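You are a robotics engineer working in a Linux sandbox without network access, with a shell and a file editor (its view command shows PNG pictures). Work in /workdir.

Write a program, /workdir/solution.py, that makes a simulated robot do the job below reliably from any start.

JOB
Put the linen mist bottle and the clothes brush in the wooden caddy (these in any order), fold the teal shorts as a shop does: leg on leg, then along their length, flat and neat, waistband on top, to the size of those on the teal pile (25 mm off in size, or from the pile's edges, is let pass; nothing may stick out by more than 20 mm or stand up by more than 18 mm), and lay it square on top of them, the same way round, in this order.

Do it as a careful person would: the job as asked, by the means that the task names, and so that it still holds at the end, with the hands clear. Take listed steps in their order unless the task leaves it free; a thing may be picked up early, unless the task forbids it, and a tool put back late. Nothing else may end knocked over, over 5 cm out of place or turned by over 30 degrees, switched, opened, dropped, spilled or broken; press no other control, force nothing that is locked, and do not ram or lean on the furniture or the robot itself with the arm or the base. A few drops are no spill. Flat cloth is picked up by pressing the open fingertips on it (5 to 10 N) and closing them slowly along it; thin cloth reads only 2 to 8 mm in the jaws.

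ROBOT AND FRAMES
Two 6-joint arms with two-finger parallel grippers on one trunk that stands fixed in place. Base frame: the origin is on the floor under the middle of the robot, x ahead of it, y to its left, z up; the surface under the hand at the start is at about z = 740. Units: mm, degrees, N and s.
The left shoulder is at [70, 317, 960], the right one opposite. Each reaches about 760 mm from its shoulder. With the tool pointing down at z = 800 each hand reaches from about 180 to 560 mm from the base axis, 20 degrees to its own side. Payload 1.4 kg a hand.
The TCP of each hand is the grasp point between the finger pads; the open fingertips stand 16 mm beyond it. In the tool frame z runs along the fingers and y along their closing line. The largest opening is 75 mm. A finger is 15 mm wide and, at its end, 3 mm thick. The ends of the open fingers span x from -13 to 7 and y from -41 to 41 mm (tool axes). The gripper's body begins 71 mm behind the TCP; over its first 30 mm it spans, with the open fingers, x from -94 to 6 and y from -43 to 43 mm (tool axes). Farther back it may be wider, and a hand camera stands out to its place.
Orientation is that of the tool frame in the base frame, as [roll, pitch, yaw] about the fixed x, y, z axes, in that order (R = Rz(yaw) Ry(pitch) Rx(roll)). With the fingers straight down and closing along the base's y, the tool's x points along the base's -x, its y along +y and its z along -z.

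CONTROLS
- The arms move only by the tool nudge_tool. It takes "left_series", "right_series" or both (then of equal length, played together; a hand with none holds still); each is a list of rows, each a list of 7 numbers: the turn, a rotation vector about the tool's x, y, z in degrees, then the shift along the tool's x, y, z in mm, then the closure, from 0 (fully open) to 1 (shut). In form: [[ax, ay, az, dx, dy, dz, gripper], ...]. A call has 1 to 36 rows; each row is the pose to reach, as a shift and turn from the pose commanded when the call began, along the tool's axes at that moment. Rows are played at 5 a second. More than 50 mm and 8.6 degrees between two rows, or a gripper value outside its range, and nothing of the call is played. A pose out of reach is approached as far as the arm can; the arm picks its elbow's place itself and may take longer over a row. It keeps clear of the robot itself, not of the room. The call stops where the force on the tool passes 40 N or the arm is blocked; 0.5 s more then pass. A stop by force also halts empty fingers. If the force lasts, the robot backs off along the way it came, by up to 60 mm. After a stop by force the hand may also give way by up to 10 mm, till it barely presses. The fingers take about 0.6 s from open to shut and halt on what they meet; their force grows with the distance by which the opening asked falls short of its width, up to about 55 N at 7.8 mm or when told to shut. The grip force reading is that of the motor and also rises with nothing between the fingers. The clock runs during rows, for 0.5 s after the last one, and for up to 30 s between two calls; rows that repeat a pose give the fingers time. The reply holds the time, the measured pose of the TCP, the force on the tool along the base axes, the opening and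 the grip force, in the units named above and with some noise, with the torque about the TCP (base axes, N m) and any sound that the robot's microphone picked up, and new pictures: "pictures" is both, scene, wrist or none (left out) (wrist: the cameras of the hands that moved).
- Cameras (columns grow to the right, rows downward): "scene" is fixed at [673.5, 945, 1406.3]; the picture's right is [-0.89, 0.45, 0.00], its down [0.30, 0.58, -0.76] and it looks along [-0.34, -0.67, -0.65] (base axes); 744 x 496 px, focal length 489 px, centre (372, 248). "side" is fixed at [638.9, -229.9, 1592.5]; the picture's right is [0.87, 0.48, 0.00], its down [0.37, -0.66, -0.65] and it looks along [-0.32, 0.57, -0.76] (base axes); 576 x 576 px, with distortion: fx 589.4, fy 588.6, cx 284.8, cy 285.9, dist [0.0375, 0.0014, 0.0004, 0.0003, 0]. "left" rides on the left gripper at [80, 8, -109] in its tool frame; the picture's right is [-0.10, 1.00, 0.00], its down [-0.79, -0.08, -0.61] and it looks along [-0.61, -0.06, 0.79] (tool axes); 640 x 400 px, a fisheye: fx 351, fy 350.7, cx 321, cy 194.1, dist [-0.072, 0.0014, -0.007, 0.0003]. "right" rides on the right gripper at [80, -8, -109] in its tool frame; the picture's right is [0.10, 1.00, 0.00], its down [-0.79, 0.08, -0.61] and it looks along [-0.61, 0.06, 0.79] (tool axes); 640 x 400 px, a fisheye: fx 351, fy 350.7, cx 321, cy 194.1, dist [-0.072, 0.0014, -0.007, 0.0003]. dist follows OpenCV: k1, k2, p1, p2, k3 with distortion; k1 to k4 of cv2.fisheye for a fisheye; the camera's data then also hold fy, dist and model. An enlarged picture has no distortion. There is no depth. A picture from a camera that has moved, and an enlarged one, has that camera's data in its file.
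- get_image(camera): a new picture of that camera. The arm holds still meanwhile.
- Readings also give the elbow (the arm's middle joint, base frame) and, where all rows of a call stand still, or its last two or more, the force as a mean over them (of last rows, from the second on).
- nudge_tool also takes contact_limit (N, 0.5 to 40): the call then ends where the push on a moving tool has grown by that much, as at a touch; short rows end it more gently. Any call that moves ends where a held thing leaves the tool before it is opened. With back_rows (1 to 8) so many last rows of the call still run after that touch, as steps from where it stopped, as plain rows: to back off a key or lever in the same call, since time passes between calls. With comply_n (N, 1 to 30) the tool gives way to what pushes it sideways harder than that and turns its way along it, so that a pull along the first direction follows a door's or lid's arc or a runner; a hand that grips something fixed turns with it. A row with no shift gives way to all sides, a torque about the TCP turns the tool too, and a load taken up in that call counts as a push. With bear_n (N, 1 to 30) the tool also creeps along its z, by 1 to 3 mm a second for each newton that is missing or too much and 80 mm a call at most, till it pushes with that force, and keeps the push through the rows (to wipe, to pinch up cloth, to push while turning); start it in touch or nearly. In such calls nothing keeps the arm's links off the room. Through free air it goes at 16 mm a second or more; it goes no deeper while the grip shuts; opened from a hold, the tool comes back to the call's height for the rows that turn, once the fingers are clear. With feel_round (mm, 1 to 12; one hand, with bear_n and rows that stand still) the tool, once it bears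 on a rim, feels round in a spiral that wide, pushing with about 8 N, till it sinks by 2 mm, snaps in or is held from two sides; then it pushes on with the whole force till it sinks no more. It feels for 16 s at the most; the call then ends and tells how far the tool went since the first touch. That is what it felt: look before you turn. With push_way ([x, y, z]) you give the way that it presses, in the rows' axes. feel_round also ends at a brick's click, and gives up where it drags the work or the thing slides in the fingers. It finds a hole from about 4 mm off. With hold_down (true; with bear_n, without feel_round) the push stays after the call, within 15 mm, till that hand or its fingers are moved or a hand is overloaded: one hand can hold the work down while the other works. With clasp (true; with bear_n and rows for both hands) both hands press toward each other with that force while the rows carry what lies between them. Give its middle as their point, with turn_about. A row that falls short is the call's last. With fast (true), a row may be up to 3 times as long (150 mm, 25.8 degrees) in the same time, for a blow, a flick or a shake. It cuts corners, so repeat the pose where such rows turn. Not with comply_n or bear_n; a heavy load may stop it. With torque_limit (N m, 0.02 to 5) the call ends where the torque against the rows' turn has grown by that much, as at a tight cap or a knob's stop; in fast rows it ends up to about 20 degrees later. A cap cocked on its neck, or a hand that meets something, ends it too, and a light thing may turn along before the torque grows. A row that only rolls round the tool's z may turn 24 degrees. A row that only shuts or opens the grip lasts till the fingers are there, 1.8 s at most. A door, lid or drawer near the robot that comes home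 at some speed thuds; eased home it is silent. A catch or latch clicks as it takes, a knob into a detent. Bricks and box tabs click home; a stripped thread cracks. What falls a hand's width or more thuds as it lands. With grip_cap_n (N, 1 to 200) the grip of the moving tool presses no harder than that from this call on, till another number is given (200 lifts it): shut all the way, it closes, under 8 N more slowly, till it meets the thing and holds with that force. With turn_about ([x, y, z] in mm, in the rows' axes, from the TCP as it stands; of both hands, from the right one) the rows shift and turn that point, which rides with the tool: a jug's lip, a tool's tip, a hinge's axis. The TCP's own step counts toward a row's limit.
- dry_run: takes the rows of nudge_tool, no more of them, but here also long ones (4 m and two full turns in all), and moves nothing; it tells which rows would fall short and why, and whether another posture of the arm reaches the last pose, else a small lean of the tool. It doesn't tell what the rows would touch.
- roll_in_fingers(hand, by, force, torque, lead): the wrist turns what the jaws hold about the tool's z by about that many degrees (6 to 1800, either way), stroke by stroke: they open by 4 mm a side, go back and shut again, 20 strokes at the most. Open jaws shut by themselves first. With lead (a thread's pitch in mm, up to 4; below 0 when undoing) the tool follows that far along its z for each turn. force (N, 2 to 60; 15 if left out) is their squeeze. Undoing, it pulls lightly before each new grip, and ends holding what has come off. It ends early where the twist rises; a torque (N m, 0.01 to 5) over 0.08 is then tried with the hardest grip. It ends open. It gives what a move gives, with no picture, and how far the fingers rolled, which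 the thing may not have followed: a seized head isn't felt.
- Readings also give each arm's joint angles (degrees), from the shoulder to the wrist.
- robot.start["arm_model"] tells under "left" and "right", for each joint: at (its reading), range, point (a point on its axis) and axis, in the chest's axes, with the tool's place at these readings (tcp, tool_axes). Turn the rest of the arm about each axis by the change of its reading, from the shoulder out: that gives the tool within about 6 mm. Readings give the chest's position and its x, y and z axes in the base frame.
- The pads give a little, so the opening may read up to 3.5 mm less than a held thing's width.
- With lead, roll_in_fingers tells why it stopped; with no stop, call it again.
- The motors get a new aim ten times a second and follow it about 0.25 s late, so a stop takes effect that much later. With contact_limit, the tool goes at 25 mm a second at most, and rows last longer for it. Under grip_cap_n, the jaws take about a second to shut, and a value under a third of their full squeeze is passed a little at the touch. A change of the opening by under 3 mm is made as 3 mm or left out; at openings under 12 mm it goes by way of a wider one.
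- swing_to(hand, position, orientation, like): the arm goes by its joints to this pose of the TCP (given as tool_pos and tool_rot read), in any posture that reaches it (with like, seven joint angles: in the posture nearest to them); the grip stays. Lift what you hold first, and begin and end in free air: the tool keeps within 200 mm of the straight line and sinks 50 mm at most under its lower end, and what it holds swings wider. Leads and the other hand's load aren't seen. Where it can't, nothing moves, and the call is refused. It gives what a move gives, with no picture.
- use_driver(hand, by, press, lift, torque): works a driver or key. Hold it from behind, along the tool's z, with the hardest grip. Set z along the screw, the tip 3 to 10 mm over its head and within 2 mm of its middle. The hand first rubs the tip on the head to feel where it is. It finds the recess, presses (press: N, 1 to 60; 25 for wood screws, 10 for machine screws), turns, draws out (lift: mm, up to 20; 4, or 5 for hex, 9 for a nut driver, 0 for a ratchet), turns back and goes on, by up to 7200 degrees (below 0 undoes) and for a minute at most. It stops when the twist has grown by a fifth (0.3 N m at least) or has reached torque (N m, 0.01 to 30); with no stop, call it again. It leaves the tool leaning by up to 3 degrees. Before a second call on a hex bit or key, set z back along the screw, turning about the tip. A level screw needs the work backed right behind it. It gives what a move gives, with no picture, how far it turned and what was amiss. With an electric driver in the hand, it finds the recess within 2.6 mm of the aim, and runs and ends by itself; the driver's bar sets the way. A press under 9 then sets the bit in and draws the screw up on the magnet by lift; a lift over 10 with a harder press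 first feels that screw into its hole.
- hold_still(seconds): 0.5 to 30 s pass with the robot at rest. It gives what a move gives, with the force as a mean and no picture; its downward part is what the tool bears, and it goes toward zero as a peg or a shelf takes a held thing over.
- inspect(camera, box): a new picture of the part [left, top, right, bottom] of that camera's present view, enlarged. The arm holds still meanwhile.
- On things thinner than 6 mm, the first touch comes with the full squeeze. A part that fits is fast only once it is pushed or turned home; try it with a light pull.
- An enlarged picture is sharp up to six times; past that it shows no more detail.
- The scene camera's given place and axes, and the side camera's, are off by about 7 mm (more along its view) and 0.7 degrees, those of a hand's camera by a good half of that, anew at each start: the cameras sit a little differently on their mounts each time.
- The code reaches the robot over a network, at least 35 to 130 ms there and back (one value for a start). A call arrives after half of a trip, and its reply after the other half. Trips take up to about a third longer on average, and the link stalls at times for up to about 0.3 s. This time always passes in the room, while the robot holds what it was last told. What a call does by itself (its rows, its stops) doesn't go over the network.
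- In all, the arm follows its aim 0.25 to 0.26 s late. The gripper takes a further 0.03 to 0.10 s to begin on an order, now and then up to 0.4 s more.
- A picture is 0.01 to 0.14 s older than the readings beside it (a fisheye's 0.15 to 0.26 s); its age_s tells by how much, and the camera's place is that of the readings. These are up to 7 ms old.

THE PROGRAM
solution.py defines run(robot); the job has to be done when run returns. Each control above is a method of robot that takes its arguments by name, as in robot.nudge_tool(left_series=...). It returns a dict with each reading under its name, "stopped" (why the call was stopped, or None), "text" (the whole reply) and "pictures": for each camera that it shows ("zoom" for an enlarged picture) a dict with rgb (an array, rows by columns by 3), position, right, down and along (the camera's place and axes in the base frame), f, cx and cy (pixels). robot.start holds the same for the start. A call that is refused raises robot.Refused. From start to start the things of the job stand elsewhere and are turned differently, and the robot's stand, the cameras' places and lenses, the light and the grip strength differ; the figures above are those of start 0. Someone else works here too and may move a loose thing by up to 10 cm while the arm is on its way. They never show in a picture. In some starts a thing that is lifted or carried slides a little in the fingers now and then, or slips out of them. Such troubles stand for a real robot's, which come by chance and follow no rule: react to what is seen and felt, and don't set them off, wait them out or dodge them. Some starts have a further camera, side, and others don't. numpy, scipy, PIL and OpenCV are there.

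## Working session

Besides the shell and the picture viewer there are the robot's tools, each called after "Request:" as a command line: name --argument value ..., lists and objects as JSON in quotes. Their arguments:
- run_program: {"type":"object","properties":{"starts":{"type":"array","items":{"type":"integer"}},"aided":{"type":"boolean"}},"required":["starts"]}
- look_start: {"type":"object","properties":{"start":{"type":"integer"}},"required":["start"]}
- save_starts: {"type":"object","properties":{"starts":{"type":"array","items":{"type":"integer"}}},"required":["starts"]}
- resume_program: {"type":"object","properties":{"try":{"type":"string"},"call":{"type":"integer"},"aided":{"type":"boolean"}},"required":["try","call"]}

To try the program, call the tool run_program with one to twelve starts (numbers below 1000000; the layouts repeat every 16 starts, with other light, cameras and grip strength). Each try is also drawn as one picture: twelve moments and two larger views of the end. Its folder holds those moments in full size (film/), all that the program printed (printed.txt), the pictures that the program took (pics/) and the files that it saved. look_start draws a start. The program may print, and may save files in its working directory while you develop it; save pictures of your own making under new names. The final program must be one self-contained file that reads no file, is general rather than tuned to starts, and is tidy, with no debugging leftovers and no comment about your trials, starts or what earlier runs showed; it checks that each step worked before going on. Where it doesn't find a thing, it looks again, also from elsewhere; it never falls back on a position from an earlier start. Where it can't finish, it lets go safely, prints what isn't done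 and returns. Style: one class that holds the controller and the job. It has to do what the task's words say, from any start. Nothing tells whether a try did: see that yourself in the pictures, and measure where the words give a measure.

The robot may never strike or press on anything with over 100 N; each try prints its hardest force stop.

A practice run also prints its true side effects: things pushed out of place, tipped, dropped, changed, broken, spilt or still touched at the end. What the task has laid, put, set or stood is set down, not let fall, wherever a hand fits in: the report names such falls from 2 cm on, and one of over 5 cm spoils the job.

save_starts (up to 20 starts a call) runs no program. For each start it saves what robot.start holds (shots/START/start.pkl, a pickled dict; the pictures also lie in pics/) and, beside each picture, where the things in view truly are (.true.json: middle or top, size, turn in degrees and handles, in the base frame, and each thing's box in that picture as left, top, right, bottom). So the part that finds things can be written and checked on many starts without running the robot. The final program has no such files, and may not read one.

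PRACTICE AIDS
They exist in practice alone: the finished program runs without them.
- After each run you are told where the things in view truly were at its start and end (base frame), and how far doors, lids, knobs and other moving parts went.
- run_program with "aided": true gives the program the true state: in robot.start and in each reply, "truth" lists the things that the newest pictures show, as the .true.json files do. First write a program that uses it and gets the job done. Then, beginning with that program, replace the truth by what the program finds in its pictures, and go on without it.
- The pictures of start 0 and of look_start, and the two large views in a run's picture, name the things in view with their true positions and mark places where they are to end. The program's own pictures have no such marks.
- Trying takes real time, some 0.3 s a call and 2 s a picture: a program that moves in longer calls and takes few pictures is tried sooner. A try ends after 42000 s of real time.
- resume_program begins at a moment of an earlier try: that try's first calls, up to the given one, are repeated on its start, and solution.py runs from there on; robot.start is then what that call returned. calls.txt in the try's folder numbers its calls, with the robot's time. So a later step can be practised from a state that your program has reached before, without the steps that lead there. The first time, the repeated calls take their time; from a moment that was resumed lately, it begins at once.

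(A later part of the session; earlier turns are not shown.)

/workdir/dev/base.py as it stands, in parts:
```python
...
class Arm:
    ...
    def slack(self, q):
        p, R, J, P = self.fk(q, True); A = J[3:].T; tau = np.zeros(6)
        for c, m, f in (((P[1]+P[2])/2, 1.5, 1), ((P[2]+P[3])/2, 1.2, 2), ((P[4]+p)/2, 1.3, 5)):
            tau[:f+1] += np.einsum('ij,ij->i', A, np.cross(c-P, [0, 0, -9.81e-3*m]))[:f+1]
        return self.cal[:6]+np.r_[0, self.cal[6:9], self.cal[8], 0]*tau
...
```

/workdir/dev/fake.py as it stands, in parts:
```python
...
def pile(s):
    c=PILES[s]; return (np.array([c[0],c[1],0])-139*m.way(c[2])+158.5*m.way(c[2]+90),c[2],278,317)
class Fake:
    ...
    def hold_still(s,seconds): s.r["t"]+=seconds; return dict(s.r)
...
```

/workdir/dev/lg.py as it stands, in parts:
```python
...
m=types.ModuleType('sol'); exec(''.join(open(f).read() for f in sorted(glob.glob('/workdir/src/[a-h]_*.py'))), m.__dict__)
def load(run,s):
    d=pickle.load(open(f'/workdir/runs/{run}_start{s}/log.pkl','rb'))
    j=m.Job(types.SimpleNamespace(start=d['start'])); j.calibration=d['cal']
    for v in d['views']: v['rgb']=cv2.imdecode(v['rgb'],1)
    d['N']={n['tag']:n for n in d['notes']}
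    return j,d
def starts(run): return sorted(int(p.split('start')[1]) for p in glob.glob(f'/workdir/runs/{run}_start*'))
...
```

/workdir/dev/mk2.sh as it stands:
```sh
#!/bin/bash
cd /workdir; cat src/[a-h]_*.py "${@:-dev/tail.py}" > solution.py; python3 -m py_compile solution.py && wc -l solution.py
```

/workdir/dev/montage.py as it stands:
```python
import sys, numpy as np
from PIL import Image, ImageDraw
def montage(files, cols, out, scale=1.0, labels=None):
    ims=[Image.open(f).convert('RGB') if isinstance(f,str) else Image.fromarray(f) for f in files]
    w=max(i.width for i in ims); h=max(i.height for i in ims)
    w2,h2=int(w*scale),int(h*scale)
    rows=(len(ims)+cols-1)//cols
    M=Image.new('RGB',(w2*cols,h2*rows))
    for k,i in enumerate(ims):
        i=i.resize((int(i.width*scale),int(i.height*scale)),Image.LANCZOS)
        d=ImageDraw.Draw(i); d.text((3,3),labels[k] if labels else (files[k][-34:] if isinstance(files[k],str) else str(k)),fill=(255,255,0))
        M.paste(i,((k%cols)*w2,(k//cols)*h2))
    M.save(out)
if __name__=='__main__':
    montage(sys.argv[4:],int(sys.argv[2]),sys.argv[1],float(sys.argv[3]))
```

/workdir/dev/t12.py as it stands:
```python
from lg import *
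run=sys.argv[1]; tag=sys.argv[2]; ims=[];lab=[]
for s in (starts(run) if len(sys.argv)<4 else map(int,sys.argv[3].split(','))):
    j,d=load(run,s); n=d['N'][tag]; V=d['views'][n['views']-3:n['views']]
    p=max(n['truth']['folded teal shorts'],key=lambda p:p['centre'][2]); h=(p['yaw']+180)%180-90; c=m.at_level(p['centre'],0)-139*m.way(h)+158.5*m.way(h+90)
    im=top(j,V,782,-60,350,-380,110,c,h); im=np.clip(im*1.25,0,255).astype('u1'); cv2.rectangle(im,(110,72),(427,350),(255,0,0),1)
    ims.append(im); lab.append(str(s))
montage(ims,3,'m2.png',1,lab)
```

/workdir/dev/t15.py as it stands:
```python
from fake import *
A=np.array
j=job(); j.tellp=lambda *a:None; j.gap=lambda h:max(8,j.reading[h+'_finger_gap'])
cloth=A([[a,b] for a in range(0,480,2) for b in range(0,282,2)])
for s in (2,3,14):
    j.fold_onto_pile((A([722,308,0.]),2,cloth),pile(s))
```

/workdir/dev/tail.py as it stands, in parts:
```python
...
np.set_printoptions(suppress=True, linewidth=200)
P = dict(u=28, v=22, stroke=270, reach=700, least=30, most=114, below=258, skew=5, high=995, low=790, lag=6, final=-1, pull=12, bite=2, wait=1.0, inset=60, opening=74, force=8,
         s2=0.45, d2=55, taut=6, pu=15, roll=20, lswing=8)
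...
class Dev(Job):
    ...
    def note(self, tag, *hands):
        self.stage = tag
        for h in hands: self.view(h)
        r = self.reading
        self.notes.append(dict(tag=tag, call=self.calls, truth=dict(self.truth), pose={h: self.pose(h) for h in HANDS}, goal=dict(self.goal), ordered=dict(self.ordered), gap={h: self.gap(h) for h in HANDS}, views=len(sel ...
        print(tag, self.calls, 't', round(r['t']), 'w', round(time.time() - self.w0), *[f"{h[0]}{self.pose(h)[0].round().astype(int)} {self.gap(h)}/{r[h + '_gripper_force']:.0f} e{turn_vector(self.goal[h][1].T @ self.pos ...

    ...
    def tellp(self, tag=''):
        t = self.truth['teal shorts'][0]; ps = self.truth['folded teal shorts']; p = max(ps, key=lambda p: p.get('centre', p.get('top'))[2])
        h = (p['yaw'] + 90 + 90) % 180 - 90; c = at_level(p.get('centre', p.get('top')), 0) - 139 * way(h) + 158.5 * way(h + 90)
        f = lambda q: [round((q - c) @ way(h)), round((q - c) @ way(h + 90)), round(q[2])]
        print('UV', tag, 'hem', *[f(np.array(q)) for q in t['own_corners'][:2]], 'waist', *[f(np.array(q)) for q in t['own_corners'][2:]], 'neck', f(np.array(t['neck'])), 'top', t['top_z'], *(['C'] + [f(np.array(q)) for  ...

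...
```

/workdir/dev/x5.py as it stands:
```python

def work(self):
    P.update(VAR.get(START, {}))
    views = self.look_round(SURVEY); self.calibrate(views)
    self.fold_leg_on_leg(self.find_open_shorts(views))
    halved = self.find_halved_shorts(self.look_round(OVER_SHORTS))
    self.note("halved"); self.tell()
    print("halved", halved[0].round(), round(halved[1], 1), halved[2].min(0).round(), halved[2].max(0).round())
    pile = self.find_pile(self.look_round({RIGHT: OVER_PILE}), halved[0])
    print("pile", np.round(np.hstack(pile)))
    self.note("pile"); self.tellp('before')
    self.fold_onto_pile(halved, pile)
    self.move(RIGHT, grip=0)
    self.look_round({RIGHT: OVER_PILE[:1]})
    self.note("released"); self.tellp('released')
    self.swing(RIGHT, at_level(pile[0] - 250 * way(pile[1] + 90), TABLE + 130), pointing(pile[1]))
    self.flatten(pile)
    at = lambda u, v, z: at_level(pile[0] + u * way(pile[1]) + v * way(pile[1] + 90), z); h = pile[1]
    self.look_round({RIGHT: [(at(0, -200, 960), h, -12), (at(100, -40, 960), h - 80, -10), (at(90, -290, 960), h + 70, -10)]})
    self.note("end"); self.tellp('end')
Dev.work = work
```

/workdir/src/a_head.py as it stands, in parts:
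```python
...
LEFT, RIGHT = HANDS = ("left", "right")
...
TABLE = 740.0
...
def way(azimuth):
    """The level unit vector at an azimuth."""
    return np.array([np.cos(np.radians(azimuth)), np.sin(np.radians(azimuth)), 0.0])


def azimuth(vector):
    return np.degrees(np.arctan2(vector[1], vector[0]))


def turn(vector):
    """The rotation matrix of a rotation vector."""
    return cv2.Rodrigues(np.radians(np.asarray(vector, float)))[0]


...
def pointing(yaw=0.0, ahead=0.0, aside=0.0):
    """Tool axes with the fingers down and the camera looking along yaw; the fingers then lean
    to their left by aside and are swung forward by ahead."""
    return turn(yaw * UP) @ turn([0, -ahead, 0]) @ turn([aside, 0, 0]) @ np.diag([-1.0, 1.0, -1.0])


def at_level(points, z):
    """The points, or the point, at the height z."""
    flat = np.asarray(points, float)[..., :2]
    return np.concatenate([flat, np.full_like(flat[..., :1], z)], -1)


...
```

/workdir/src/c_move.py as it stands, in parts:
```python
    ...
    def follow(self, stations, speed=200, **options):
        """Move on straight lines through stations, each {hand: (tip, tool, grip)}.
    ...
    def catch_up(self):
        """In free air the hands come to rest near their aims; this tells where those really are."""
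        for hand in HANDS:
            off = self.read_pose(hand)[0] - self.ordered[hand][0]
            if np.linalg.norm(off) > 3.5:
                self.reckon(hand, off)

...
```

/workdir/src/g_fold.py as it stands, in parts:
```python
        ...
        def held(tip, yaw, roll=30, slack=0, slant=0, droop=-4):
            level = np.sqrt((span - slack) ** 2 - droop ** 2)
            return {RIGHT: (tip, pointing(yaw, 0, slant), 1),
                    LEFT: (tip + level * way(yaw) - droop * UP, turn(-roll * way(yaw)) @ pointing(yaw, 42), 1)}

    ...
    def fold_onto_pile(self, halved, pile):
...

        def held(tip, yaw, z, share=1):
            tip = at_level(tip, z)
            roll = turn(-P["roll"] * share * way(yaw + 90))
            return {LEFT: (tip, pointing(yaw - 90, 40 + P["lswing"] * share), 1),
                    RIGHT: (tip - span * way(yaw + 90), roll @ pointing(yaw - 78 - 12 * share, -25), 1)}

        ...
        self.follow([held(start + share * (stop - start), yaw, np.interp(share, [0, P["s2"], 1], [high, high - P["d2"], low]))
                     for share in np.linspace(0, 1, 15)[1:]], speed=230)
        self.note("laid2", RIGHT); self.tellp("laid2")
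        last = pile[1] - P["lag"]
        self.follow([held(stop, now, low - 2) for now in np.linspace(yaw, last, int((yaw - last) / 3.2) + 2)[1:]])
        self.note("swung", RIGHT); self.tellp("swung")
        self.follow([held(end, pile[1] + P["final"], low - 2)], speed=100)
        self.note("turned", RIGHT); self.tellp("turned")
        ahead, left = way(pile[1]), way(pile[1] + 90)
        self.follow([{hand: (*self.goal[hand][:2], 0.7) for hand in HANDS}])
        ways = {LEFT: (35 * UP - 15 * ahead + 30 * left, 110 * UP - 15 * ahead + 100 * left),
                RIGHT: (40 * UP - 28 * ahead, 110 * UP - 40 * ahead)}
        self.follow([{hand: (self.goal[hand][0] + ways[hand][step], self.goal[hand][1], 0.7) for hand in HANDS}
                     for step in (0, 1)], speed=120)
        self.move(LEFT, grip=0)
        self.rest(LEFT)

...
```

View /workdir/dev/m1.png

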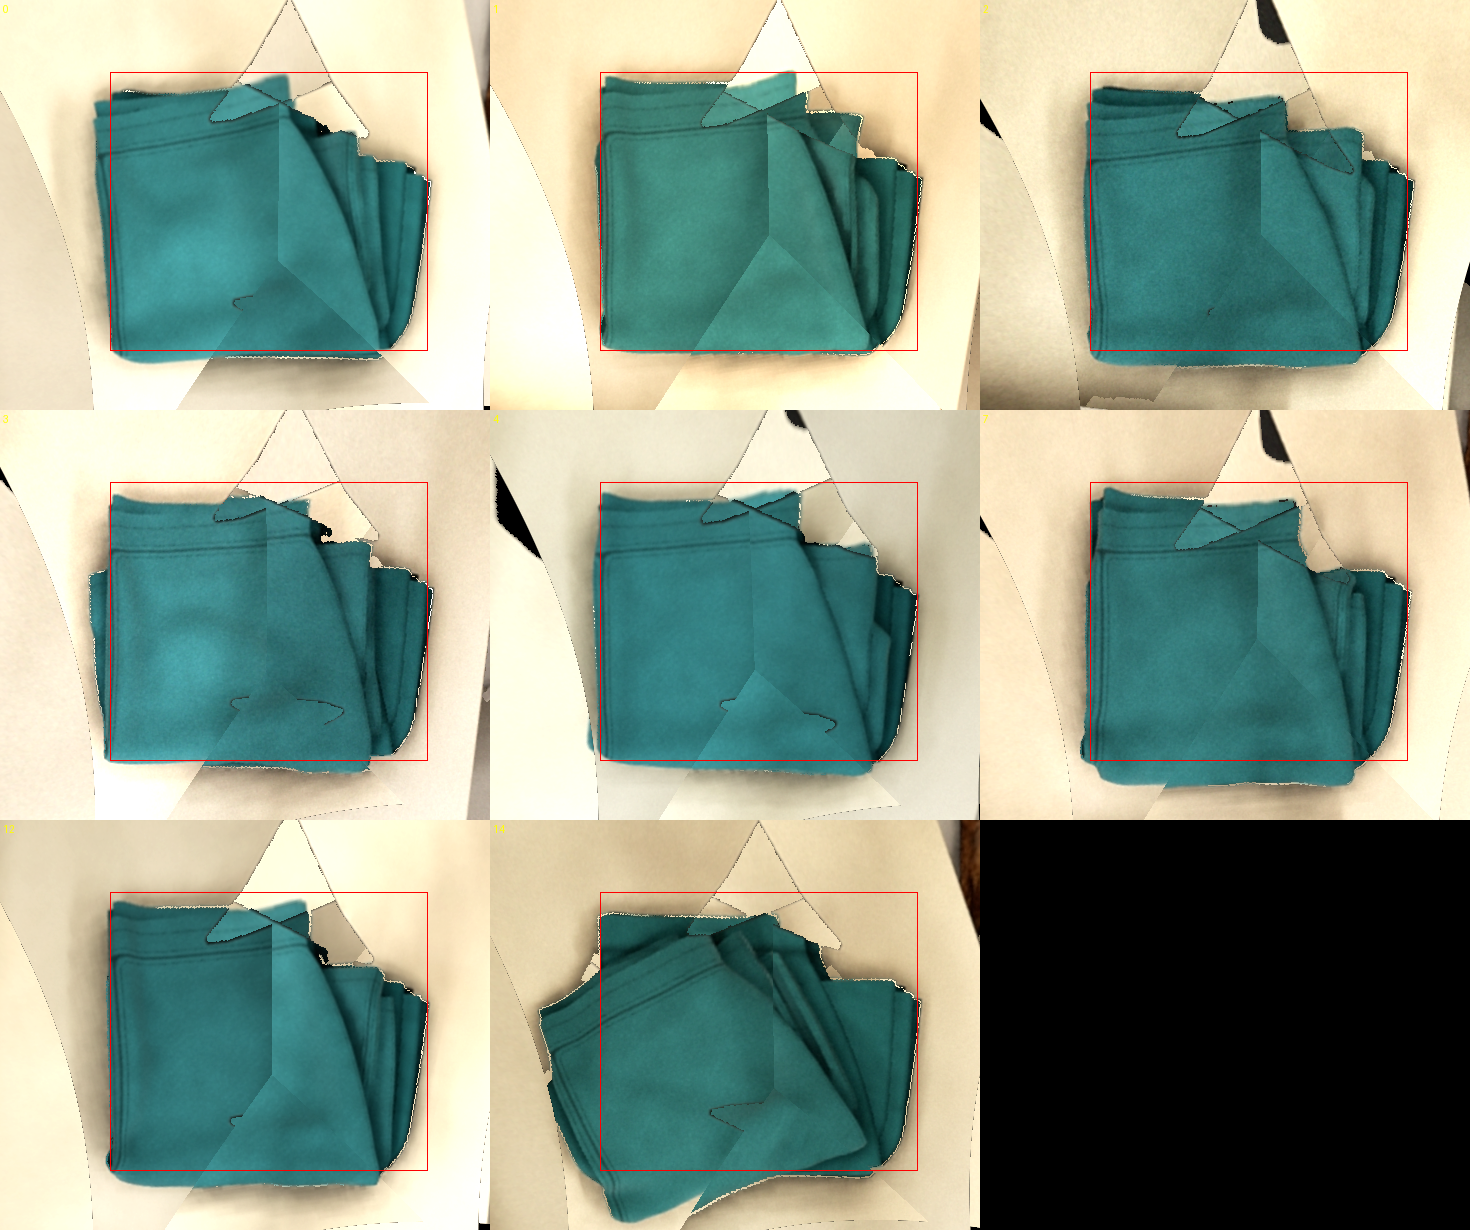

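View /workdir/dev/m2.png

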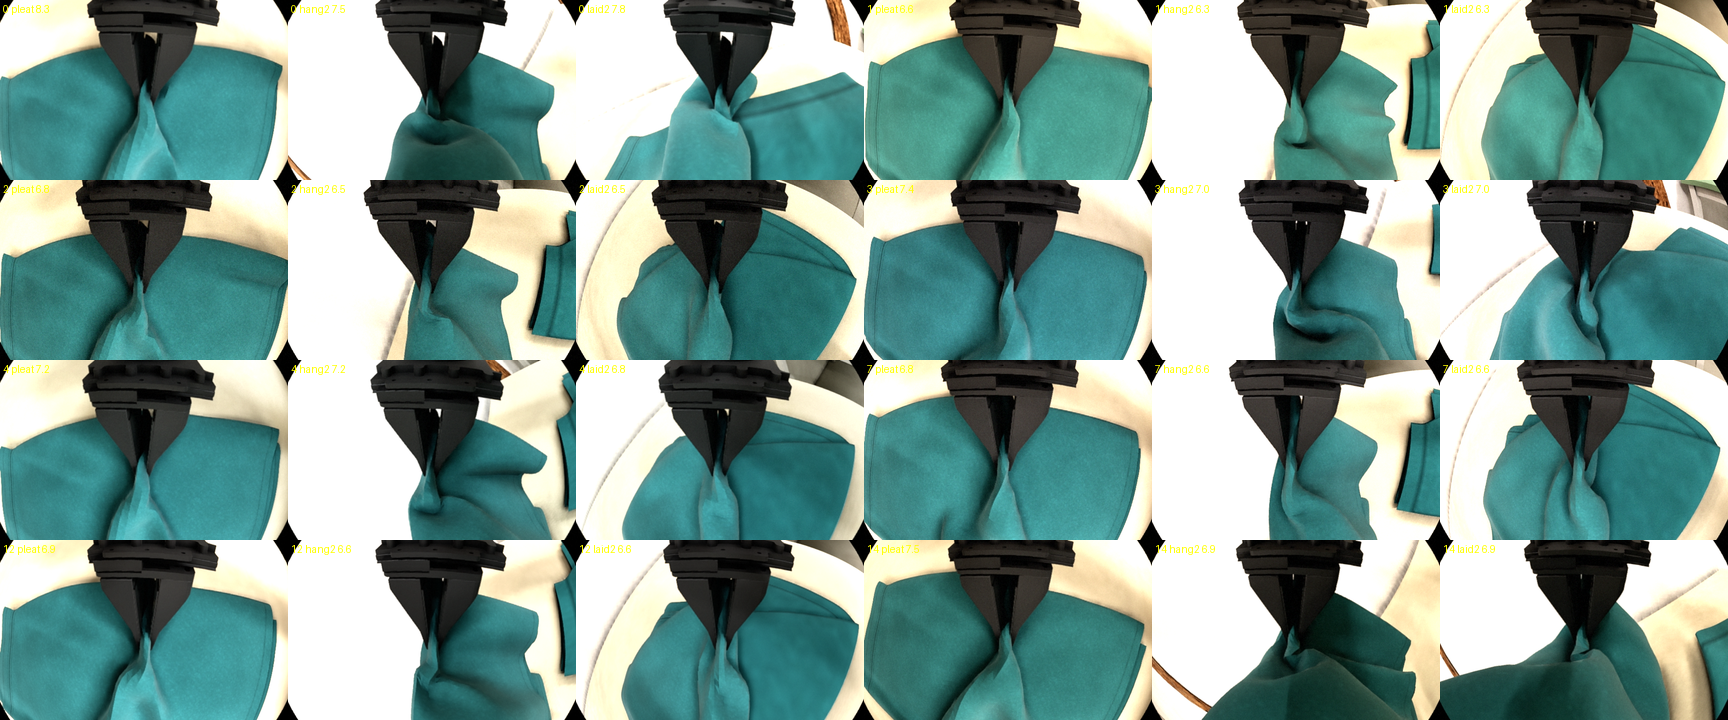

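```bash
cd /workdir
cd dev; cat > t18.py <<'E'
from lg import *
# cloth corners in the frame of the hands' line: s along heading from the line, v from L
for run in sys.argv[2:]:
  for s in starts(run):
    j,d=load(run,s)
    for tag in sys.argv[1].split(','):
      if tag not in d['N']: continue
      n=d['N'][tag]; L,R=n['pose']['left'][0],n['pose']['right'][0]; h=m.azimuth(L-R)-90
      t=n['truth']['teal shorts'][0]; f=lambda q:[round((q-L)@m.way(h)),round((q-L)@m.way(h+90)),round(q[2]-L[2])]
      o=lambda hand:(lambda z:[round(np.degrees(np.arcsin(-z@m.way(h+90)))),round(np.degrees(np.arctan2(z@m.way(h),-z[2])))])(n['pose'][hand][1][:,2])
      print(run,s,tag,'span',round(np.linalg.norm((L-R)[:2])),'swing/roll',o('left'),o('right'),'hem',*[f(np.array(q)) for q in t['own_corners'][:2]],'waist',f(np.array(t['own_corners'][2])),'neck',f(np.array(t['neck'])))
E
python3 t18.py hang2 051 052; python3 t18.py laid2 051 052
```

```text
051 1 hang2 span 186 swing/roll [47, 29] [14, 45] hem [-15, -254, -217] [-35, -269, -180] waist [40, -191, -214] neck [60, -4, -233]
051 2 hang2 span 190 swing/roll [41, 29] [7, 38] hem [3, -250, -177] [-19, -280, -150] waist [45, -184, -216] neck [69, 6, -225]
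051 4 hang2 span 193 swing/roll [52, 32] [27, 57] hem [-4, -262, -170] [-77, -253, -131] waist [30, -220, -193] neck [69, -34, -226]
051 14 hang2 span 194 swing/roll [45, 28] [41, 87] hem [-45, -238, -206] [-31, -268, -160] waist [40, -216, -183] neck [61, -27, -222]
052 0 hang2 span 178 swing/roll [48, -1] [33, 52] hem [-87, -236, -158] [-121, -206, -138] waist [-2, -199, -215] neck [31, -6, -237]
052 1 hang2 span 170 swing/roll [51, 1] [-2, 49] hem [-60, -234, -210] [-87, -210, -181] waist [20, -185, -221] neck [39, 7, -234]
052 2 hang2 span 182 swing/roll [52, 0] [-9, 43] hem [-10, -240, -232] [-59, -230, -202] waist [41, -162, -233] neck [57, 24, -219]
052 3 hang2 span 175 swing/roll [49, 0] [23, 56] hem [-54, -247, -166] [-83, -241, -148] waist [-5, -190, -209] neck [44, 0, -230]
052 4 hang2 span 174 swing/roll [57, 1] [16, 58] hem [-55, -233, -182] [-80, -193, -159] waist [32, -194, -216] neck [57, 0, -226]
052 7 hang2 span 182 swing/roll [68, 24] [-10, 44] hem [-28, -236, -193] [-57, -245, -177] waist [54, -173, -228] neck [74, -10, -228]
052 12 hang2 span 179 swing/roll [60, 9] [4, 60] hem [-51, -221, -195] [-75, -227, -176] waist [33, -170, -238] neck [36, 19, -237]
052 14 hang2 span 169 swing/roll [50, 0] [30, 61] hem [-35, -225, -203] [-74, -209, -181] waist [18, -201, -214] neck [49, -11, -232]
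051 1 laid2 span 191 swing/roll [51, 27] [-1, 30] hem [207, -248, -53] [149, -266, -54] waist [234, -180, -31] neck [242, 7, -42]
051 2 laid2 span 197 swing/roll [42, 31] [0, 30] hem [165, -253, -39] [129, -277, -48] waist [227, -186, -43] neck [238, 6, -47]
051 4 laid2 span 205 swing/roll [54, 26] [0, 31] hem [186, -254, -41] [131, -289, -48] waist [223, -208, -35] neck [253, -18, -26]
051 14 laid2 span 193 swing/roll [55, 24] [20, 43] hem [96, -223, -107] [59, -272, -106] waist [164, -202, -89] neck [179, -9, -95]
052 0 laid2 span 180 swing/roll [57, -21] [22, 22] hem [84, -268, -38] [24, -279, -47] waist [204, -212, -35] neck [233, -19, -38]
052 1 laid2 span 173 swing/roll [48, 2] [-20, 22] hem [158, -233, -54] [104, -230, -22] waist [228, -181, -35] neck [237, 7, -47]
052 2 laid2 span 189 swing/roll [50, -1] [-24, 21] hem [190, -244, -73] [135, -235, -46] waist [230, -170, -50] neck [215, 21, -57]
052 3 laid2 span 174 swing/roll [63, -27] [12, 26] hem [120, -246, -52] [68, -252, -43] waist [206, -211, -39] neck [237, -17, -46]
052 4 laid2 span 178 swing/roll [49, 2] [-5, 26] hem [148, -239, -51] [78, -228, -19] waist [237, -175, -42] neck [234, 16, -35]
052 7 laid2 span 179 swing/roll [52, 0] [-24, 20] hem [138, -233, -51] [96, -252, -49] waist [235, -172, -64] neck [231, 18, -71]
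052 12 laid2 span 183 swing/roll [50, 1] [-16, 25] hem [162, -241, -63] [104, -261, -40] waist [234, -170, -57] neck [229, 20, -64]
052 14 laid2 span 167 swing/roll [52, 2] [27, 39] hem [-11, -219, -171] [-41, -252, -171] waist [88, -193, -167] neck [114, 2, -161]
```

```bash
cd /workdir; python3 - <<'E'
s=open('src/g_fold.py').read()
a=s.index('        def held(tip, yaw, z, share=1):'); b=s.index('        ahead, left = way(pile[1]), way(pile[1] + 90)')
new='''        def held(tip, yaw, z, rolls=(30, 30), swing=P["rswing"]):
            tip = at_level(tip, z)
            tools = [turn(-roll * way(yaw + 90)) @ pointing(yaw - 90, ahead) for roll, ahead in zip(rolls, (42, swing))]
            return {LEFT: (tip, tools[0], 1), RIGHT: (tip - span * way(yaw + 90), tools[1], 1)}

        def reach(hand, point):
            return np.linalg.norm((point - self.arms[hand]["points"][0])[:2])

        self.follow([held(tip, heading, TABLE + 80, (0, 0), -20)], speed=150)
        self.catch_up()
        self.note("lifted", RIGHT)
        end = pile[0] + P["u"] * way(pile[1]) - P["v"] * way(pile[1] + 90)
        stop, high, low = end + P["pull"] * way(pile[1]), P["high"], P["low"]
        for stroke, yaw in ((stroke, pile[1] + more) for stroke in range(P["stroke"], 220, -10) for more in range(P["least"], 66, 3)):
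            start = stop + stroke * way(yaw)
            if reach(LEFT, start) < 750 and reach(RIGHT, start - span * way(yaw + 90)) < P["reach"]:
                break
        rolls = np.interp(stop[0], [290, 350], [5, 25]), 30
        print("plan", end.round(), round(pile[1], 1), round(yaw), stroke, "span", round(span), "width", round(width))
        self.follow([held(tip + 70 * ahead - 60 * left, heading, TABLE + 240, (15, 15), 0), held(start, yaw, high)])
        self.reading = self.robot.hold_still(seconds=P["wait"])
        self.note("hang2", RIGHT); self.tellp("hang2")
        self.follow([held(start + share * (stop - start), yaw, np.interp(share, [0, P["s2"], 1], [high, high - P["d2"], low]),
                          (np.interp(share, [0.5, 1], [30, rolls[0]]), 30))
                     for share in np.linspace(0, 1, 15)[1:]], speed=230)
        self.note("laid2", RIGHT); self.tellp("laid2")
        last = pile[1] - P["lag"]
        self.follow([held(stop, now, low - 2, rolls) for now in np.linspace(yaw, last, int((yaw - last) / 3.2) + 2)[1:]])
        self.note("swung", RIGHT); self.tellp("swung")
        self.follow([held(end, pile[1] + P["final"], low - 2, rolls, 0)], speed=100)
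        self.note("turned", RIGHT); self.tellp("turned")
'''
open('src/g_fold.py','w').write(s[:a]+new+s[b:])
t=open('dev/tail.py').read()
a=t.index('P = dict('); b=t.index('START =')
t=t[:a]+'''P = dict(u=34, v=30, stroke=290, reach=780, least=30, below=258, skew=5, high=1005, low=790, lag=6, final=-1, pull=10, bite=2, wait=1.0, inset=48, opening=74, force=9,
         s2=0.45, d2=60, taut=18, pu=15, rswing=5)
'''+t[b:]
open('dev/tail.py','w').write(t)
E
cat > dev/var.py <<'E'

F = dict(rswing=20)
VAR = {0: {}, 1: F, 2: {}, 3: F, 4: {}, 7: F, 12: {}, 14: {}}
E
dev/mk2.sh dev/tail.py dev/var.py dev/x5.py; cd dev; sed -i 's/(2,3,14)/(2,0,3,14)/' t15.py; python3 t15.py | cut -c1-150 | grep -v pleat
```

```text
1016 solution.py
lifted 11 t 17 w 0 l[465 277 823] 8/0 e[0 0 0] r[473  51 823] 8/0 e[ 3  1 -7]
plan [ 287. -295.    0.] 6 36 290 span 226 width 278
hang2 13 t 21 w 1 l[ 532 -124 1008] 8/0 e[-1 -2  0] r[ 664 -307 1008] 8/0 e[-11  -9   2]
laid2 14 t 25 w 1 l[ 297 -294  793] 8/0 e[0 0 0] r[ 430 -477  793] 8/0 e[0 0 0]
swung 15 t 28 w 1 l[ 297 -294  791] 8/0 e[0 0 0] r[ 297 -520  791] 8/0 e[0 0 0]
turned 16 t 28 w 1 l[ 287 -295  791] 8/0 e[0 0 0] r[ 307 -520  791] 8/0 e[0 0 0]
lifted 31 t 51 w 1 l[465 277 823] 8/0 e[0 0 0] r[473  51 823] 8/0 e[ 3  1 -7]
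plan [ 475. -266.    0.] -10 41 270 span 226 width 278
hang2 33 t 56 w 2 l[ 688  -91 1008] 8/0 e[ -9 -21   1] r[ 845 -263 1006] 8/0 e[-49 -40   2]
laid2 34 t 59 w 2 l[ 485 -268  793] 8/0 e[  2 -15  -1] r[ 633 -439  793] 8/0 e[-2 -4  0]
swung 35 t 63 w 2 l[ 485 -268  791] 8/0 e[-6 -3  1] r[ 422 -485  791] 8/0 e[0 0 0]
turned 36 t 64 w 2 l[ 475 -266  791] 8/0 e[-3 -2  0] r[ 432 -488  791] 8/0 e[0 0 0]
lifted 51 t 86 w 3 l[465 277 823] 8/0 e[0 0 0] r[473  51 823] 8/0 e[ 3  1 -7]
plan [ 461. -313.    0.] 7 43 290 span 226 width 278
hang2 53 t 92 w 3 l[ 683 -114 1008] 8/0 e[ -8 -25   1] r[ 843 -284 1007] 8/0 e[-46 -43  -1]
laid2 54 t 95 w 3 l[ 471 -312  793] 8/0 e[  5 -23  -1] r[ 625 -477  793] 8/0 e[-3 -7  0]
swung 55 t 98 w 4 l[ 471 -312  791] 8/0 e[-6 -9  1] r[ 475 -538  791] 8/0 e[0 0 0]
turned 56 t 99 w 4 l[ 461 -313  791] 8/0 e[-5 -9  1] r[ 485 -538  791] 8/0 e[0 0 0]
lifted 71 t 121 w 4 l[465 277 823] 8/0 e[0 0 0] r[473  51 823] 8/0 e[ 3  1 -7]
plan [ 504. -243.    0.] -18 39 230 span 226 width 278
hang2 73 t 126 w 5 l[ 692 -102 1008] 8/0 e[-10 -23   2] r[ 835 -277 1008] 8/0 e[-40 -37   7]
laid2 74 t 130 w 5 l[ 513 -246  793] 8/0 e[  0 -13   0] r[ 655 -422  793] 8/0 e[-3 -5  0]
swung 75 t 134 w 5 l[ 513 -246  791] 8/0 e[-10  -2   2] r[ 421 -453  791] 8/0 e[0 0 0]
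turned 76 t 135 w 5 l[ 504 -243  791] 8/0 e[-5 -2  1] r[ 430 -457  791] 8/0 e[0 0 0]
```

Request:
run_program --starts '[0,1,2,3,4,7,12,14]' --aided true

```text
start 0: the program ran to its end; ended at 214 s after 161 calls; force stops 0; side effects: none; picture: runs/053_start0/film.png
truly, at the start (base frame, mm): linen mist bottle middle [353.0, 447.0, 799.0], turned -89.0 degrees; wooden caddy top [592.0, 499.0, 746.0], turned -76.0 degrees; clothes brush middle [378.0, 565.0, 754.0], turned -31.0 degrees; teal shorts middle [458.0, 100.0, 743.0], its own corners (two of the hem, then the upper outer ends) [[220.0, 417.0, 746.0], [220.0, -217.0, 746.0], [700.0, -98.0, 747.0], [699.0, 295.0, 751.0]], the middle of its top edge [700.0, 100.0, 742.0], 100% lying open
truly, at the end (base frame, mm): linen mist bottle middle [353.0, 447.0, 799.0], turned -89.0 degrees; wooden caddy top [592.0, 499.0, 746.0], turned -76.0 degrees; clothes brush middle [378.0, 565.0, 754.0], turned -31.0 degrees; teal shorts middle [540.0, -394.0, 781.0], its own corners (two of the hem, then the upper outer ends) [[609.0, -556.0, 775.0], [584.0, -561.0, 773.0], [664.0, -500.0, 793.0], [664.0, -476.0, 775.0]], the middle of its top edge [713.0, -314.0, 792.0], 30% lying open; folded teal shorts middle [556.0, -411.0, 764.0], turned -100.0 degrees; folded teal shorts middle [550.0, -414.0, 748.0], turned -102.0 degrees; wooden caddy middle [592.0, 499.0, 757.0], turned -76.0 degrees

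start 1: the program ran to its end; ended at 215 s after 161 calls; force stops 0; side effects: none; picture: runs/053_start1/film.png
truly, at the start (base frame, mm): linen mist bottle middle [310.0, 467.0, 799.0], turned -114.0 degrees; wooden caddy top [531.0, 526.0, 746.0], turned -54.0 degrees; clothes brush middle [329.0, 539.0, 754.0], turned -16.0 degrees; teal shorts middle [458.0, 100.0, 743.0], its own corners (two of the hem, then the upper outer ends) [[220.0, 417.0, 746.0], [220.0, -217.0, 746.0], [700.0, -98.0, 747.0], [699.0, 295.0, 751.0]], the middle of its top edge [700.0, 100.0, 742.0], 100% lying open; wooden caddy middle [531.0, 526.0, 757.0], turned -54.0 degrees
truly, at the end (base frame, mm): linen mist bottle middle [310.0, 467.0, 799.0], turned -114.0 degrees; wooden caddy top [531.0, 526.0, 746.0], turned -54.0 degrees; clothes brush middle [329.0, 539.0, 754.0], turned -16.0 degrees; teal shorts middle [440.0, -410.0, 781.0], its own corners (two of the hem, then the upper outer ends) [[557.0, -540.0, 784.0], [519.0, -561.0, 774.0], [593.0, -468.0, 794.0], [592.0, -450.0, 775.0]], the middle of its top edge [577.0, -274.0, 788.0], 31% lying open; folded teal shorts middle [463.0, -418.0, 764.0], turned -80.0 degrees; folded teal shorts middle [460.0, -425.0, 748.0], turned -83.0 degrees; wooden caddy middle [531.0, 526.0, 757.0], turned -54.0 degrees

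start 2: the program ran to its end; ended at 203 s after 161 calls; force stops 0; side effects: none; picture: runs/053_start2/film.png
truly, at the start (base frame, mm): linen mist bottle middle [288.0, 453.0, 799.0], turned -79.0 degrees; wooden caddy top [581.0, 505.0, 746.0], turned -92.0 degrees; clothes brush middle [392.0, 534.0, 754.0], turned 22.0 degrees; teal shorts middle [458.0, 100.0, 743.0], its own corners (two of the hem, then the upper outer ends) [[220.0, 417.0, 746.0], [220.0, -217.0, 746.0], [700.0, -98.0, 747.0], [699.0, 295.0, 751.0]], the middle of its top edge [700.0, 100.0, 742.0], 100% lying open; wooden caddy middle [581.0, 505.0, 757.0], turned -92.0 degrees
truly, at the end (base frame, mm): linen mist bottle middle [288.0, 453.0, 799.0], turned -79.0 degrees; wooden caddy top [581.0, 505.0, 746.0], turned -92.0 degrees; clothes brush middle [392.0, 534.0, 754.0], turned 22.0 degrees; teal shorts middle [390.0, -402.0, 781.0], its own corners (two of the hem, then the upper outer ends) [[483.0, -567.0, 778.0], [460.0, -571.0, 771.0], [524.0, -457.0, 807.0], [532.0, -456.0, 779.0]], the middle of its top edge [530.0, -272.0, 783.0], 30% lying open; folded teal shorts middle [404.0, -412.0, 764.0], turned -84.0 degrees; folded teal shorts middle [399.0, -423.0, 748.0], turned -87.0 degrees; wooden caddy middle [581.0, 505.0, 757.0], turned -92.0 degrees

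start 3: the program ran to its end; ended at 210 s after 161 calls; force stops 0; side effects: none; picture: runs/053_start3/film.png
truly, at the start (base frame, mm): linen mist bottle middle [280.0, 467.0, 799.0], turned -96.0 degrees; wooden caddy top [535.0, 512.0, 746.0], turned -124.0 degrees; clothes brush middle [284.0, 559.0, 754.0], turned 7.0 degrees; teal shorts middle [458.0, 100.0, 743.0], its own corners (two of the hem, then the upper outer ends) [[220.0, 417.0, 746.0], [220.0, -217.0, 746.0], [700.0, -98.0, 747.0], [699.0, 295.0, 751.0]], the middle of its top edge [700.0, 100.0, 742.0], 100% lying open; wooden caddy middle [535.0, 512.0, 757.0], turned -124.0 degrees
truly, at the end (base frame, mm): linen mist bottle middle [280.0, 467.0, 799.0], turned -96.0 degrees; wooden caddy top [535.0, 512.0, 746.0], turned -124.0 degrees; clothes brush middle [284.0, 559.0, 754.0], turned 7.0 degrees; teal shorts middle [573.0, -414.0, 781.0], its own corners (two of the hem, then the upper outer ends) [[679.0, -560.0, 775.0], [655.0, -574.0, 771.0], [721.0, -472.0, 792.0], [720.0, -446.0, 777.0]], the middle of its top edge [702.0, -279.0, 793.0], 30% lying open; folded teal shorts middle [581.0, -428.0, 764.0], turned -83.0 degrees; folded teal shorts middle [577.0, -437.0, 748.0], turned -86.0 degrees; wooden caddy middle [535.0, 512.0, 757.0], turned -124.0 degrees

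start 4: the program ran to its end; ended at 225 s after 161 calls; force stops 0; side effects: none; picture: runs/053_start4/film.png
truly, at the start (base frame, mm): linen mist bottle middle [400.0, 465.0, 799.0], turned -82.0 degrees; wooden caddy top [556.0, 512.0, 746.0], turned -114.0 degrees; clothes brush middle [377.0, 578.0, 754.0], turned 20.0 degrees; teal shorts middle [458.0, 100.0, 743.0], its own corners (two of the hem, then the upper outer ends) [[220.0, 417.0, 746.0], [220.0, -217.0, 746.0], [700.0, -98.0, 747.0], [699.0, 295.0, 751.0]], the middle of its top edge [700.0, 100.0, 742.0], 100% lying open; wooden caddy middle [556.0, 512.0, 757.0], turned -114.0 degrees
truly, at the end (base frame, mm): linen mist bottle middle [400.0, 465.0, 799.0], turned -82.0 degrees; wooden caddy top [556.0, 512.0, 746.0], turned -114.0 degrees; clothes brush middle [377.0, 578.0, 754.0], turned 20.0 degrees; teal shorts middle [552.0, -383.0, 781.0], its own corners (two of the hem, then the upper outer ends) [[665.0, -483.0, 784.0], [657.0, -535.0, 770.0], [703.0, -442.0, 779.0], [704.0, -389.0, 773.0]], the middle of its top edge [675.0, -251.0, 790.0], 32% lying open; folded teal shorts middle [560.0, -383.0, 764.0], turned -76.0 degrees; folded teal shorts middle [556.0, -387.0, 748.0], turned -78.0 degrees; wooden caddy middle [556.0, 512.0, 757.0], turned -114.0 degrees

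start 7: the program ran to its end; ended at 200 s after 161 calls; force stops 0; side effects: none; picture: runs/053_start7/film.png
truly, at the start (base frame, mm): linen mist bottle middle [301.0, 455.0, 799.0], turned -109.0 degrees; wooden caddy top [526.0, 516.0, 746.0], turned -63.0 degrees; clothes brush middle [266.0, 544.0, 754.0], turned -46.0 degrees; teal shorts middle [458.0, 100.0, 743.0], its own corners (two of the hem, then the upper outer ends) [[220.0, 417.0, 746.0], [220.0, -217.0, 746.0], [700.0, -98.0, 747.0], [699.0, 295.0, 751.0]], the middle of its top edge [700.0, 100.0, 742.0], 100% lying open; wooden caddy middle [526.0, 516.0, 757.0], turned -63.0 degrees
truly, at the end (base frame, mm): linen mist bottle middle [301.0, 455.0, 799.0], turned -109.0 degrees; wooden caddy top [526.0, 516.0, 746.0], turned -63.0 degrees; clothes brush middle [266.0, 544.0, 754.0], turned -46.0 degrees; teal shorts middle [413.0, -394.0, 782.0], its own corners (two of the hem, then the upper outer ends) [[467.0, -562.0, 778.0], [431.0, -577.0, 765.0], [521.0, -499.0, 794.0], [539.0, -480.0, 776.0]], the middle of its top edge [579.0, -321.0, 805.0], 31% lying open; folded teal shorts middle [429.0, -401.0, 764.0], turned -99.0 degrees; folded teal shorts middle [423.0, -404.0, 748.0], turned -102.0 degrees; wooden caddy middle [526.0, 516.0, 757.0], turned -63.0 degrees

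start 12: the program ran to its end; ended at 212 s after 161 calls; force stops 0; side effects: none; picture: runs/053_start12/film.png
truly, at the start (base frame, mm): linen mist bottle middle [367.0, 458.0, 799.0], turned -115.0 degrees; wooden caddy top [535.0, 533.0, 746.0], turned -56.0 degrees; clothes brush middle [363.0, 571.0, 754.0], turned -24.0 degrees; teal shorts middle [458.0, 100.0, 743.0], its own corners (two of the hem, then the upper outer ends) [[220.0, 417.0, 746.0], [220.0, -217.0, 746.0], [700.0, -98.0, 747.0], [699.0, 295.0, 751.0]], the middle of its top edge [700.0, 100.0, 742.0], 100% lying open; wooden caddy middle [535.0, 533.0, 757.0], turned -56.0 degrees
truly, at the end (base frame, mm): linen mist bottle middle [367.0, 458.0, 799.0], turned -115.0 degrees; wooden caddy top [535.0, 533.0, 746.0], turned -56.0 degrees; clothes brush middle [363.0, 571.0, 754.0], turned -24.0 degrees; teal shorts middle [527.0, -371.0, 782.0], its own corners (two of the hem, then the upper outer ends) [[619.0, -534.0, 780.0], [598.0, -540.0, 767.0], [672.0, -420.0, 802.0], [675.0, -406.0, 778.0]], the middle of its top edge [658.0, -229.0, 780.0], 30% lying open; folded teal shorts middle [528.0, -382.0, 764.0], turned -84.0 degrees; folded teal shorts middle [523.0, -391.0, 748.0], turned -86.0 degrees; wooden caddy middle [535.0, 533.0, 757.0], turned -56.0 degrees

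start 14: the program ran to its end; ended at 207 s after 162 calls; force stops 0; side effects: none; picture: runs/053_start14/film.png
truly, at the start (base frame, mm): linen mist bottle middle [365.0, 466.0, 799.0], turned -116.0 degrees; wooden caddy top [563.0, 515.0, 746.0], turned -88.0 degrees; clothes brush middle [352.0, 582.0, 754.0], turned 23.0 degrees; teal shorts middle [458.0, 100.0, 743.0], its own corners (two of the hem, then the upper outer ends) [[220.0, 417.0, 746.0], [220.0, -217.0, 746.0], [700.0, -98.0, 747.0], [699.0, 295.0, 751.0]], the middle of its top edge [700.0, 100.0, 742.0], 100% lying open; wooden caddy middle [563.0, 515.0, 757.0], turned -88.0 degrees
truly, at the end (base frame, mm): linen mist bottle middle [365.0, 466.0, 799.0], turned -116.0 degrees; wooden caddy top [563.0, 515.0, 746.0], turned -88.0 degrees; clothes brush middle [352.0, 582.0, 754.0], turned 23.0 degrees; teal shorts middle [547.0, -385.0, 781.0], its own corners (two of the hem, then the upper outer ends) [[613.0, -531.0, 782.0], [569.0, -543.0, 773.0], [666.0, -506.0, 788.0], [663.0, -477.0, 773.0]], the middle of its top edge [726.0, -320.0, 779.0], 30% lying open; folded teal shorts middle [564.0, -398.0, 764.0], turned -107.0 degrees; folded teal shorts middle [564.0, -397.0, 748.0], turned -110.0 degrees; wooden caddy middle [563.0, 515.0, 757.0], turned -88.0 degrees
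```

```bash
cd /workdir; for s in 0 1 2 3 4 7 12 14; do echo "== $s"; grep -E "^pleat|plan|UV (swung|rel|end)|SHORT" runs/053_start$s/log.txt | tail -n +2| cut -c1-220 | sed 's/ pile .*//; s/ t [0-9]* w [0-9]*//; s/ e\[[^]]*\]//g; s/^UV released.* top/rel top/'; done; cd dev; python3 t18.py hang2 053;  python3 t12.py 053 end
```

```text
== 0
pleat 104 l[471 263 748] 7.3/49 r[477  74 748] 8.8/41
plan [ 471. -271.    0.] -8.8 42 290 span 209 width 278
UV swung hem [215, -292, 775] [193, -301, 773] waist [265, -228, 793] [257, -204, 774] neck [281, -35, 787] top 834.0
rel top 813.0
UV end hem [216, -292, 775] [193, -301, 773] waist [261, -227, 793] [257, -204, 775] neck [277, -36, 792] top 801.0 C [4, -18, 790] [-10, -283, 780] [216, -292, 775] [277, -36, 792]
== 1
pleat 104 l[466 260 750] 8.0/55 r[472  84 753] 6.3/35
plan [ 340. -316.    0.] 11.1 41 290 span 196 width 272
UV swung hem [210, -295, 784] [169, -309, 774] waist [261, -233, 790] [261, -213, 773] neck [280, -37, 784] top 847.0
rel top 819.0
UV end hem [210, -295, 784] [169, -309, 774] waist [258, -230, 794] [260, -212, 775] neck [276, -36, 788] top 806.0 C [276, -36, 788] [9, -18, 790] [-22, -274, 777] [210, -295, 784]
== 2
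pleat 104 l[469 258 753] 7.6/39 r[473  72 745] 7.6/37
plan [ 286. -299.    0.] 5.8 36 290 span 204 width 276
UV swung hem [203, -321, 777] [180, -322, 770] waist [261, -227, 799] [263, -216, 776] neck [281, -37, 785] top 831.0
rel top 809.0
UV end hem [201, -321, 778] [178, -322, 771] waist [254, -216, 807] [262, -216, 779] neck [279, -32, 783] top 807.0 C [279, -32, 783] [23, -11, 785] [-16, -268, 782] [201, -321, 778]
== 3
pleat 104 l[470 271 747] 8.3/55 r[462  77 746] 7.0/30
plan [ 462. -317.    0.] 7.9 44 290 span 212 width 280
UV swung hem [220, -301, 775] [195, -312, 770] waist [275, -224, 791] [276, -194, 775] neck [283, -29, 793] top 830.0
rel top 807.0
UV end hem [220, -301, 775] [195, -312, 771] waist [273, -219, 792] [275, -193, 777] neck [277, -25, 793] top 800.0 C [277, -24, 783] [26, -11, 788] [5, -282, 778] [220, -301, 775]
== 4
pleat 104 l[469 280 748] 5.3/57 r[464  79 746] 6.8/39
plan [ 426. -289.    0.] 14.8 45 290 span 219 width 288
UV swung hem [217, -282, 785] [196, -329, 771] waist [267, -257, 771] [279, -202, 770] neck [292, -67, 791] top 826.0
  SHORT 121 turned left  row 1 (row 1: the arm is stretched; short by 0.0 mm and 3.0 degrees)
rel top 805.0
UV end hem [217, -281, 784] [196, -329, 770] waist [263, -250, 779] [277, -199, 773] neck [283, -58, 790] top 806.0 C [283, -47, 791] [21, -23, 776] [-6, -299, 776] [196, -329, 770]
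== 7
pleat 104 l[472 270 750] 9.8/42 r[472  80 751] 6.1/40
plan [ 347. -258.    0.] -9.7 20 290 span 208 width 280
UV swung hem [201, -312, 778] [167, -333, 767] waist [268, -232, 791] [262, -222, 774] neck [284, -38, 784] top 841.0
rel top 811.0
UV end hem [202, -312, 778] [169, -332, 765] waist [245, -241, 794] [260, -219, 776] neck [275, -56, 805] top 810.0 C [17, -20, 785] [-22, -276, 774] [202, -312, 778] [275, -54, 795]
== 12
pleat 104 l[471 272 750] 6.9/46 r[465  93 750] 8.2/33
plan [ 408. -269.    0.] 7.7 38 290 span 197 width 266
UV swung hem [209, -320, 780] [189, -324, 768] waist [282, -216, 796] [282, -201, 775] neck [290, -24, 777] top 825.0
  SHORT 121 turned left  row 1 (row 1: the arm can't take that pose from this posture; short by 0.0 mm and 3.0 degrees)
rel top 810.0
UV end hem [214, -319, 780] [192, -323, 767] waist [278, -211, 802] [283, -198, 778] neck [284, -20, 780] top 806.0 C [284, -20, 780] [28, -14, 782] [4, -274, 773] [214, -319, 780]
== 14
pleat 105 l[469 274 747] 6.9/31 r[463  79 750] 6.3/31
plan [ 502. -248.    0.] -16.5 41 240 span 214 width 281
UV swung hem [227, -270, 783] [189, -295, 773] waist [270, -232, 785] [258, -203, 773] neck [271, -36, 778] top 836.0
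rel top 812.0
UV end hem [225, -271, 782] [186, -296, 773] waist [268, -232, 788] [257, -205, 773] neck [271, -37, 779] top 802.0 C [2, -23, 782] [-8, -288, 772] [268, -232, 788] [271, -37, 779]
053 0 hang2 span 202 swing/roll [66, 46] [37, 70] hem [-47, -242, -210] [-68, -253, -189] waist [57, -188, -215] neck [84, -15, -226]
053 1 hang2 span 185 swing/roll [51, 31] [24, 38] hem [-22, -245, -203] [-46, -268, -168] waist [42, -179, -223] neck [43, 13, -234]
053 2 hang2 span 188 swing/roll [43, 29] [9, 38] hem [9, -262, -187] [-16, -279, -165] waist [46, -168, -215] neck [50, 19, -222]
053 3 hang2 span 209 swing/roll [68, 49] [39, 63] hem [-1, -277, -166] [-43, -284, -145] waist [39, -210, -202] neck [76, -35, -227]
053 4 hang2 span 206 swing/roll [55, 32] [33, 60] hem [9, -231, -186] [-48, -277, -169] waist [61, -212, -202] neck [63, -29, -222]
053 7 hang2 span 195 swing/roll [56, 45] [22, 37] hem [-7, -269, -174] [-38, -289, -144] waist [49, -194, -208] neck [69, -11, -224]
053 12 hang2 span 188 swing/roll [53, 35] [22, 56] hem [3, -268, -187] [-32, -286, -155] waist [71, -190, -203] neck [45, -4, -231]
053 14 hang2 span 187 swing/roll [64, 39] [34, 74] hem [-47, -236, -193] [-93, -222, -155] waist [58, -203, -203] neck [49, -15, -241]
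```

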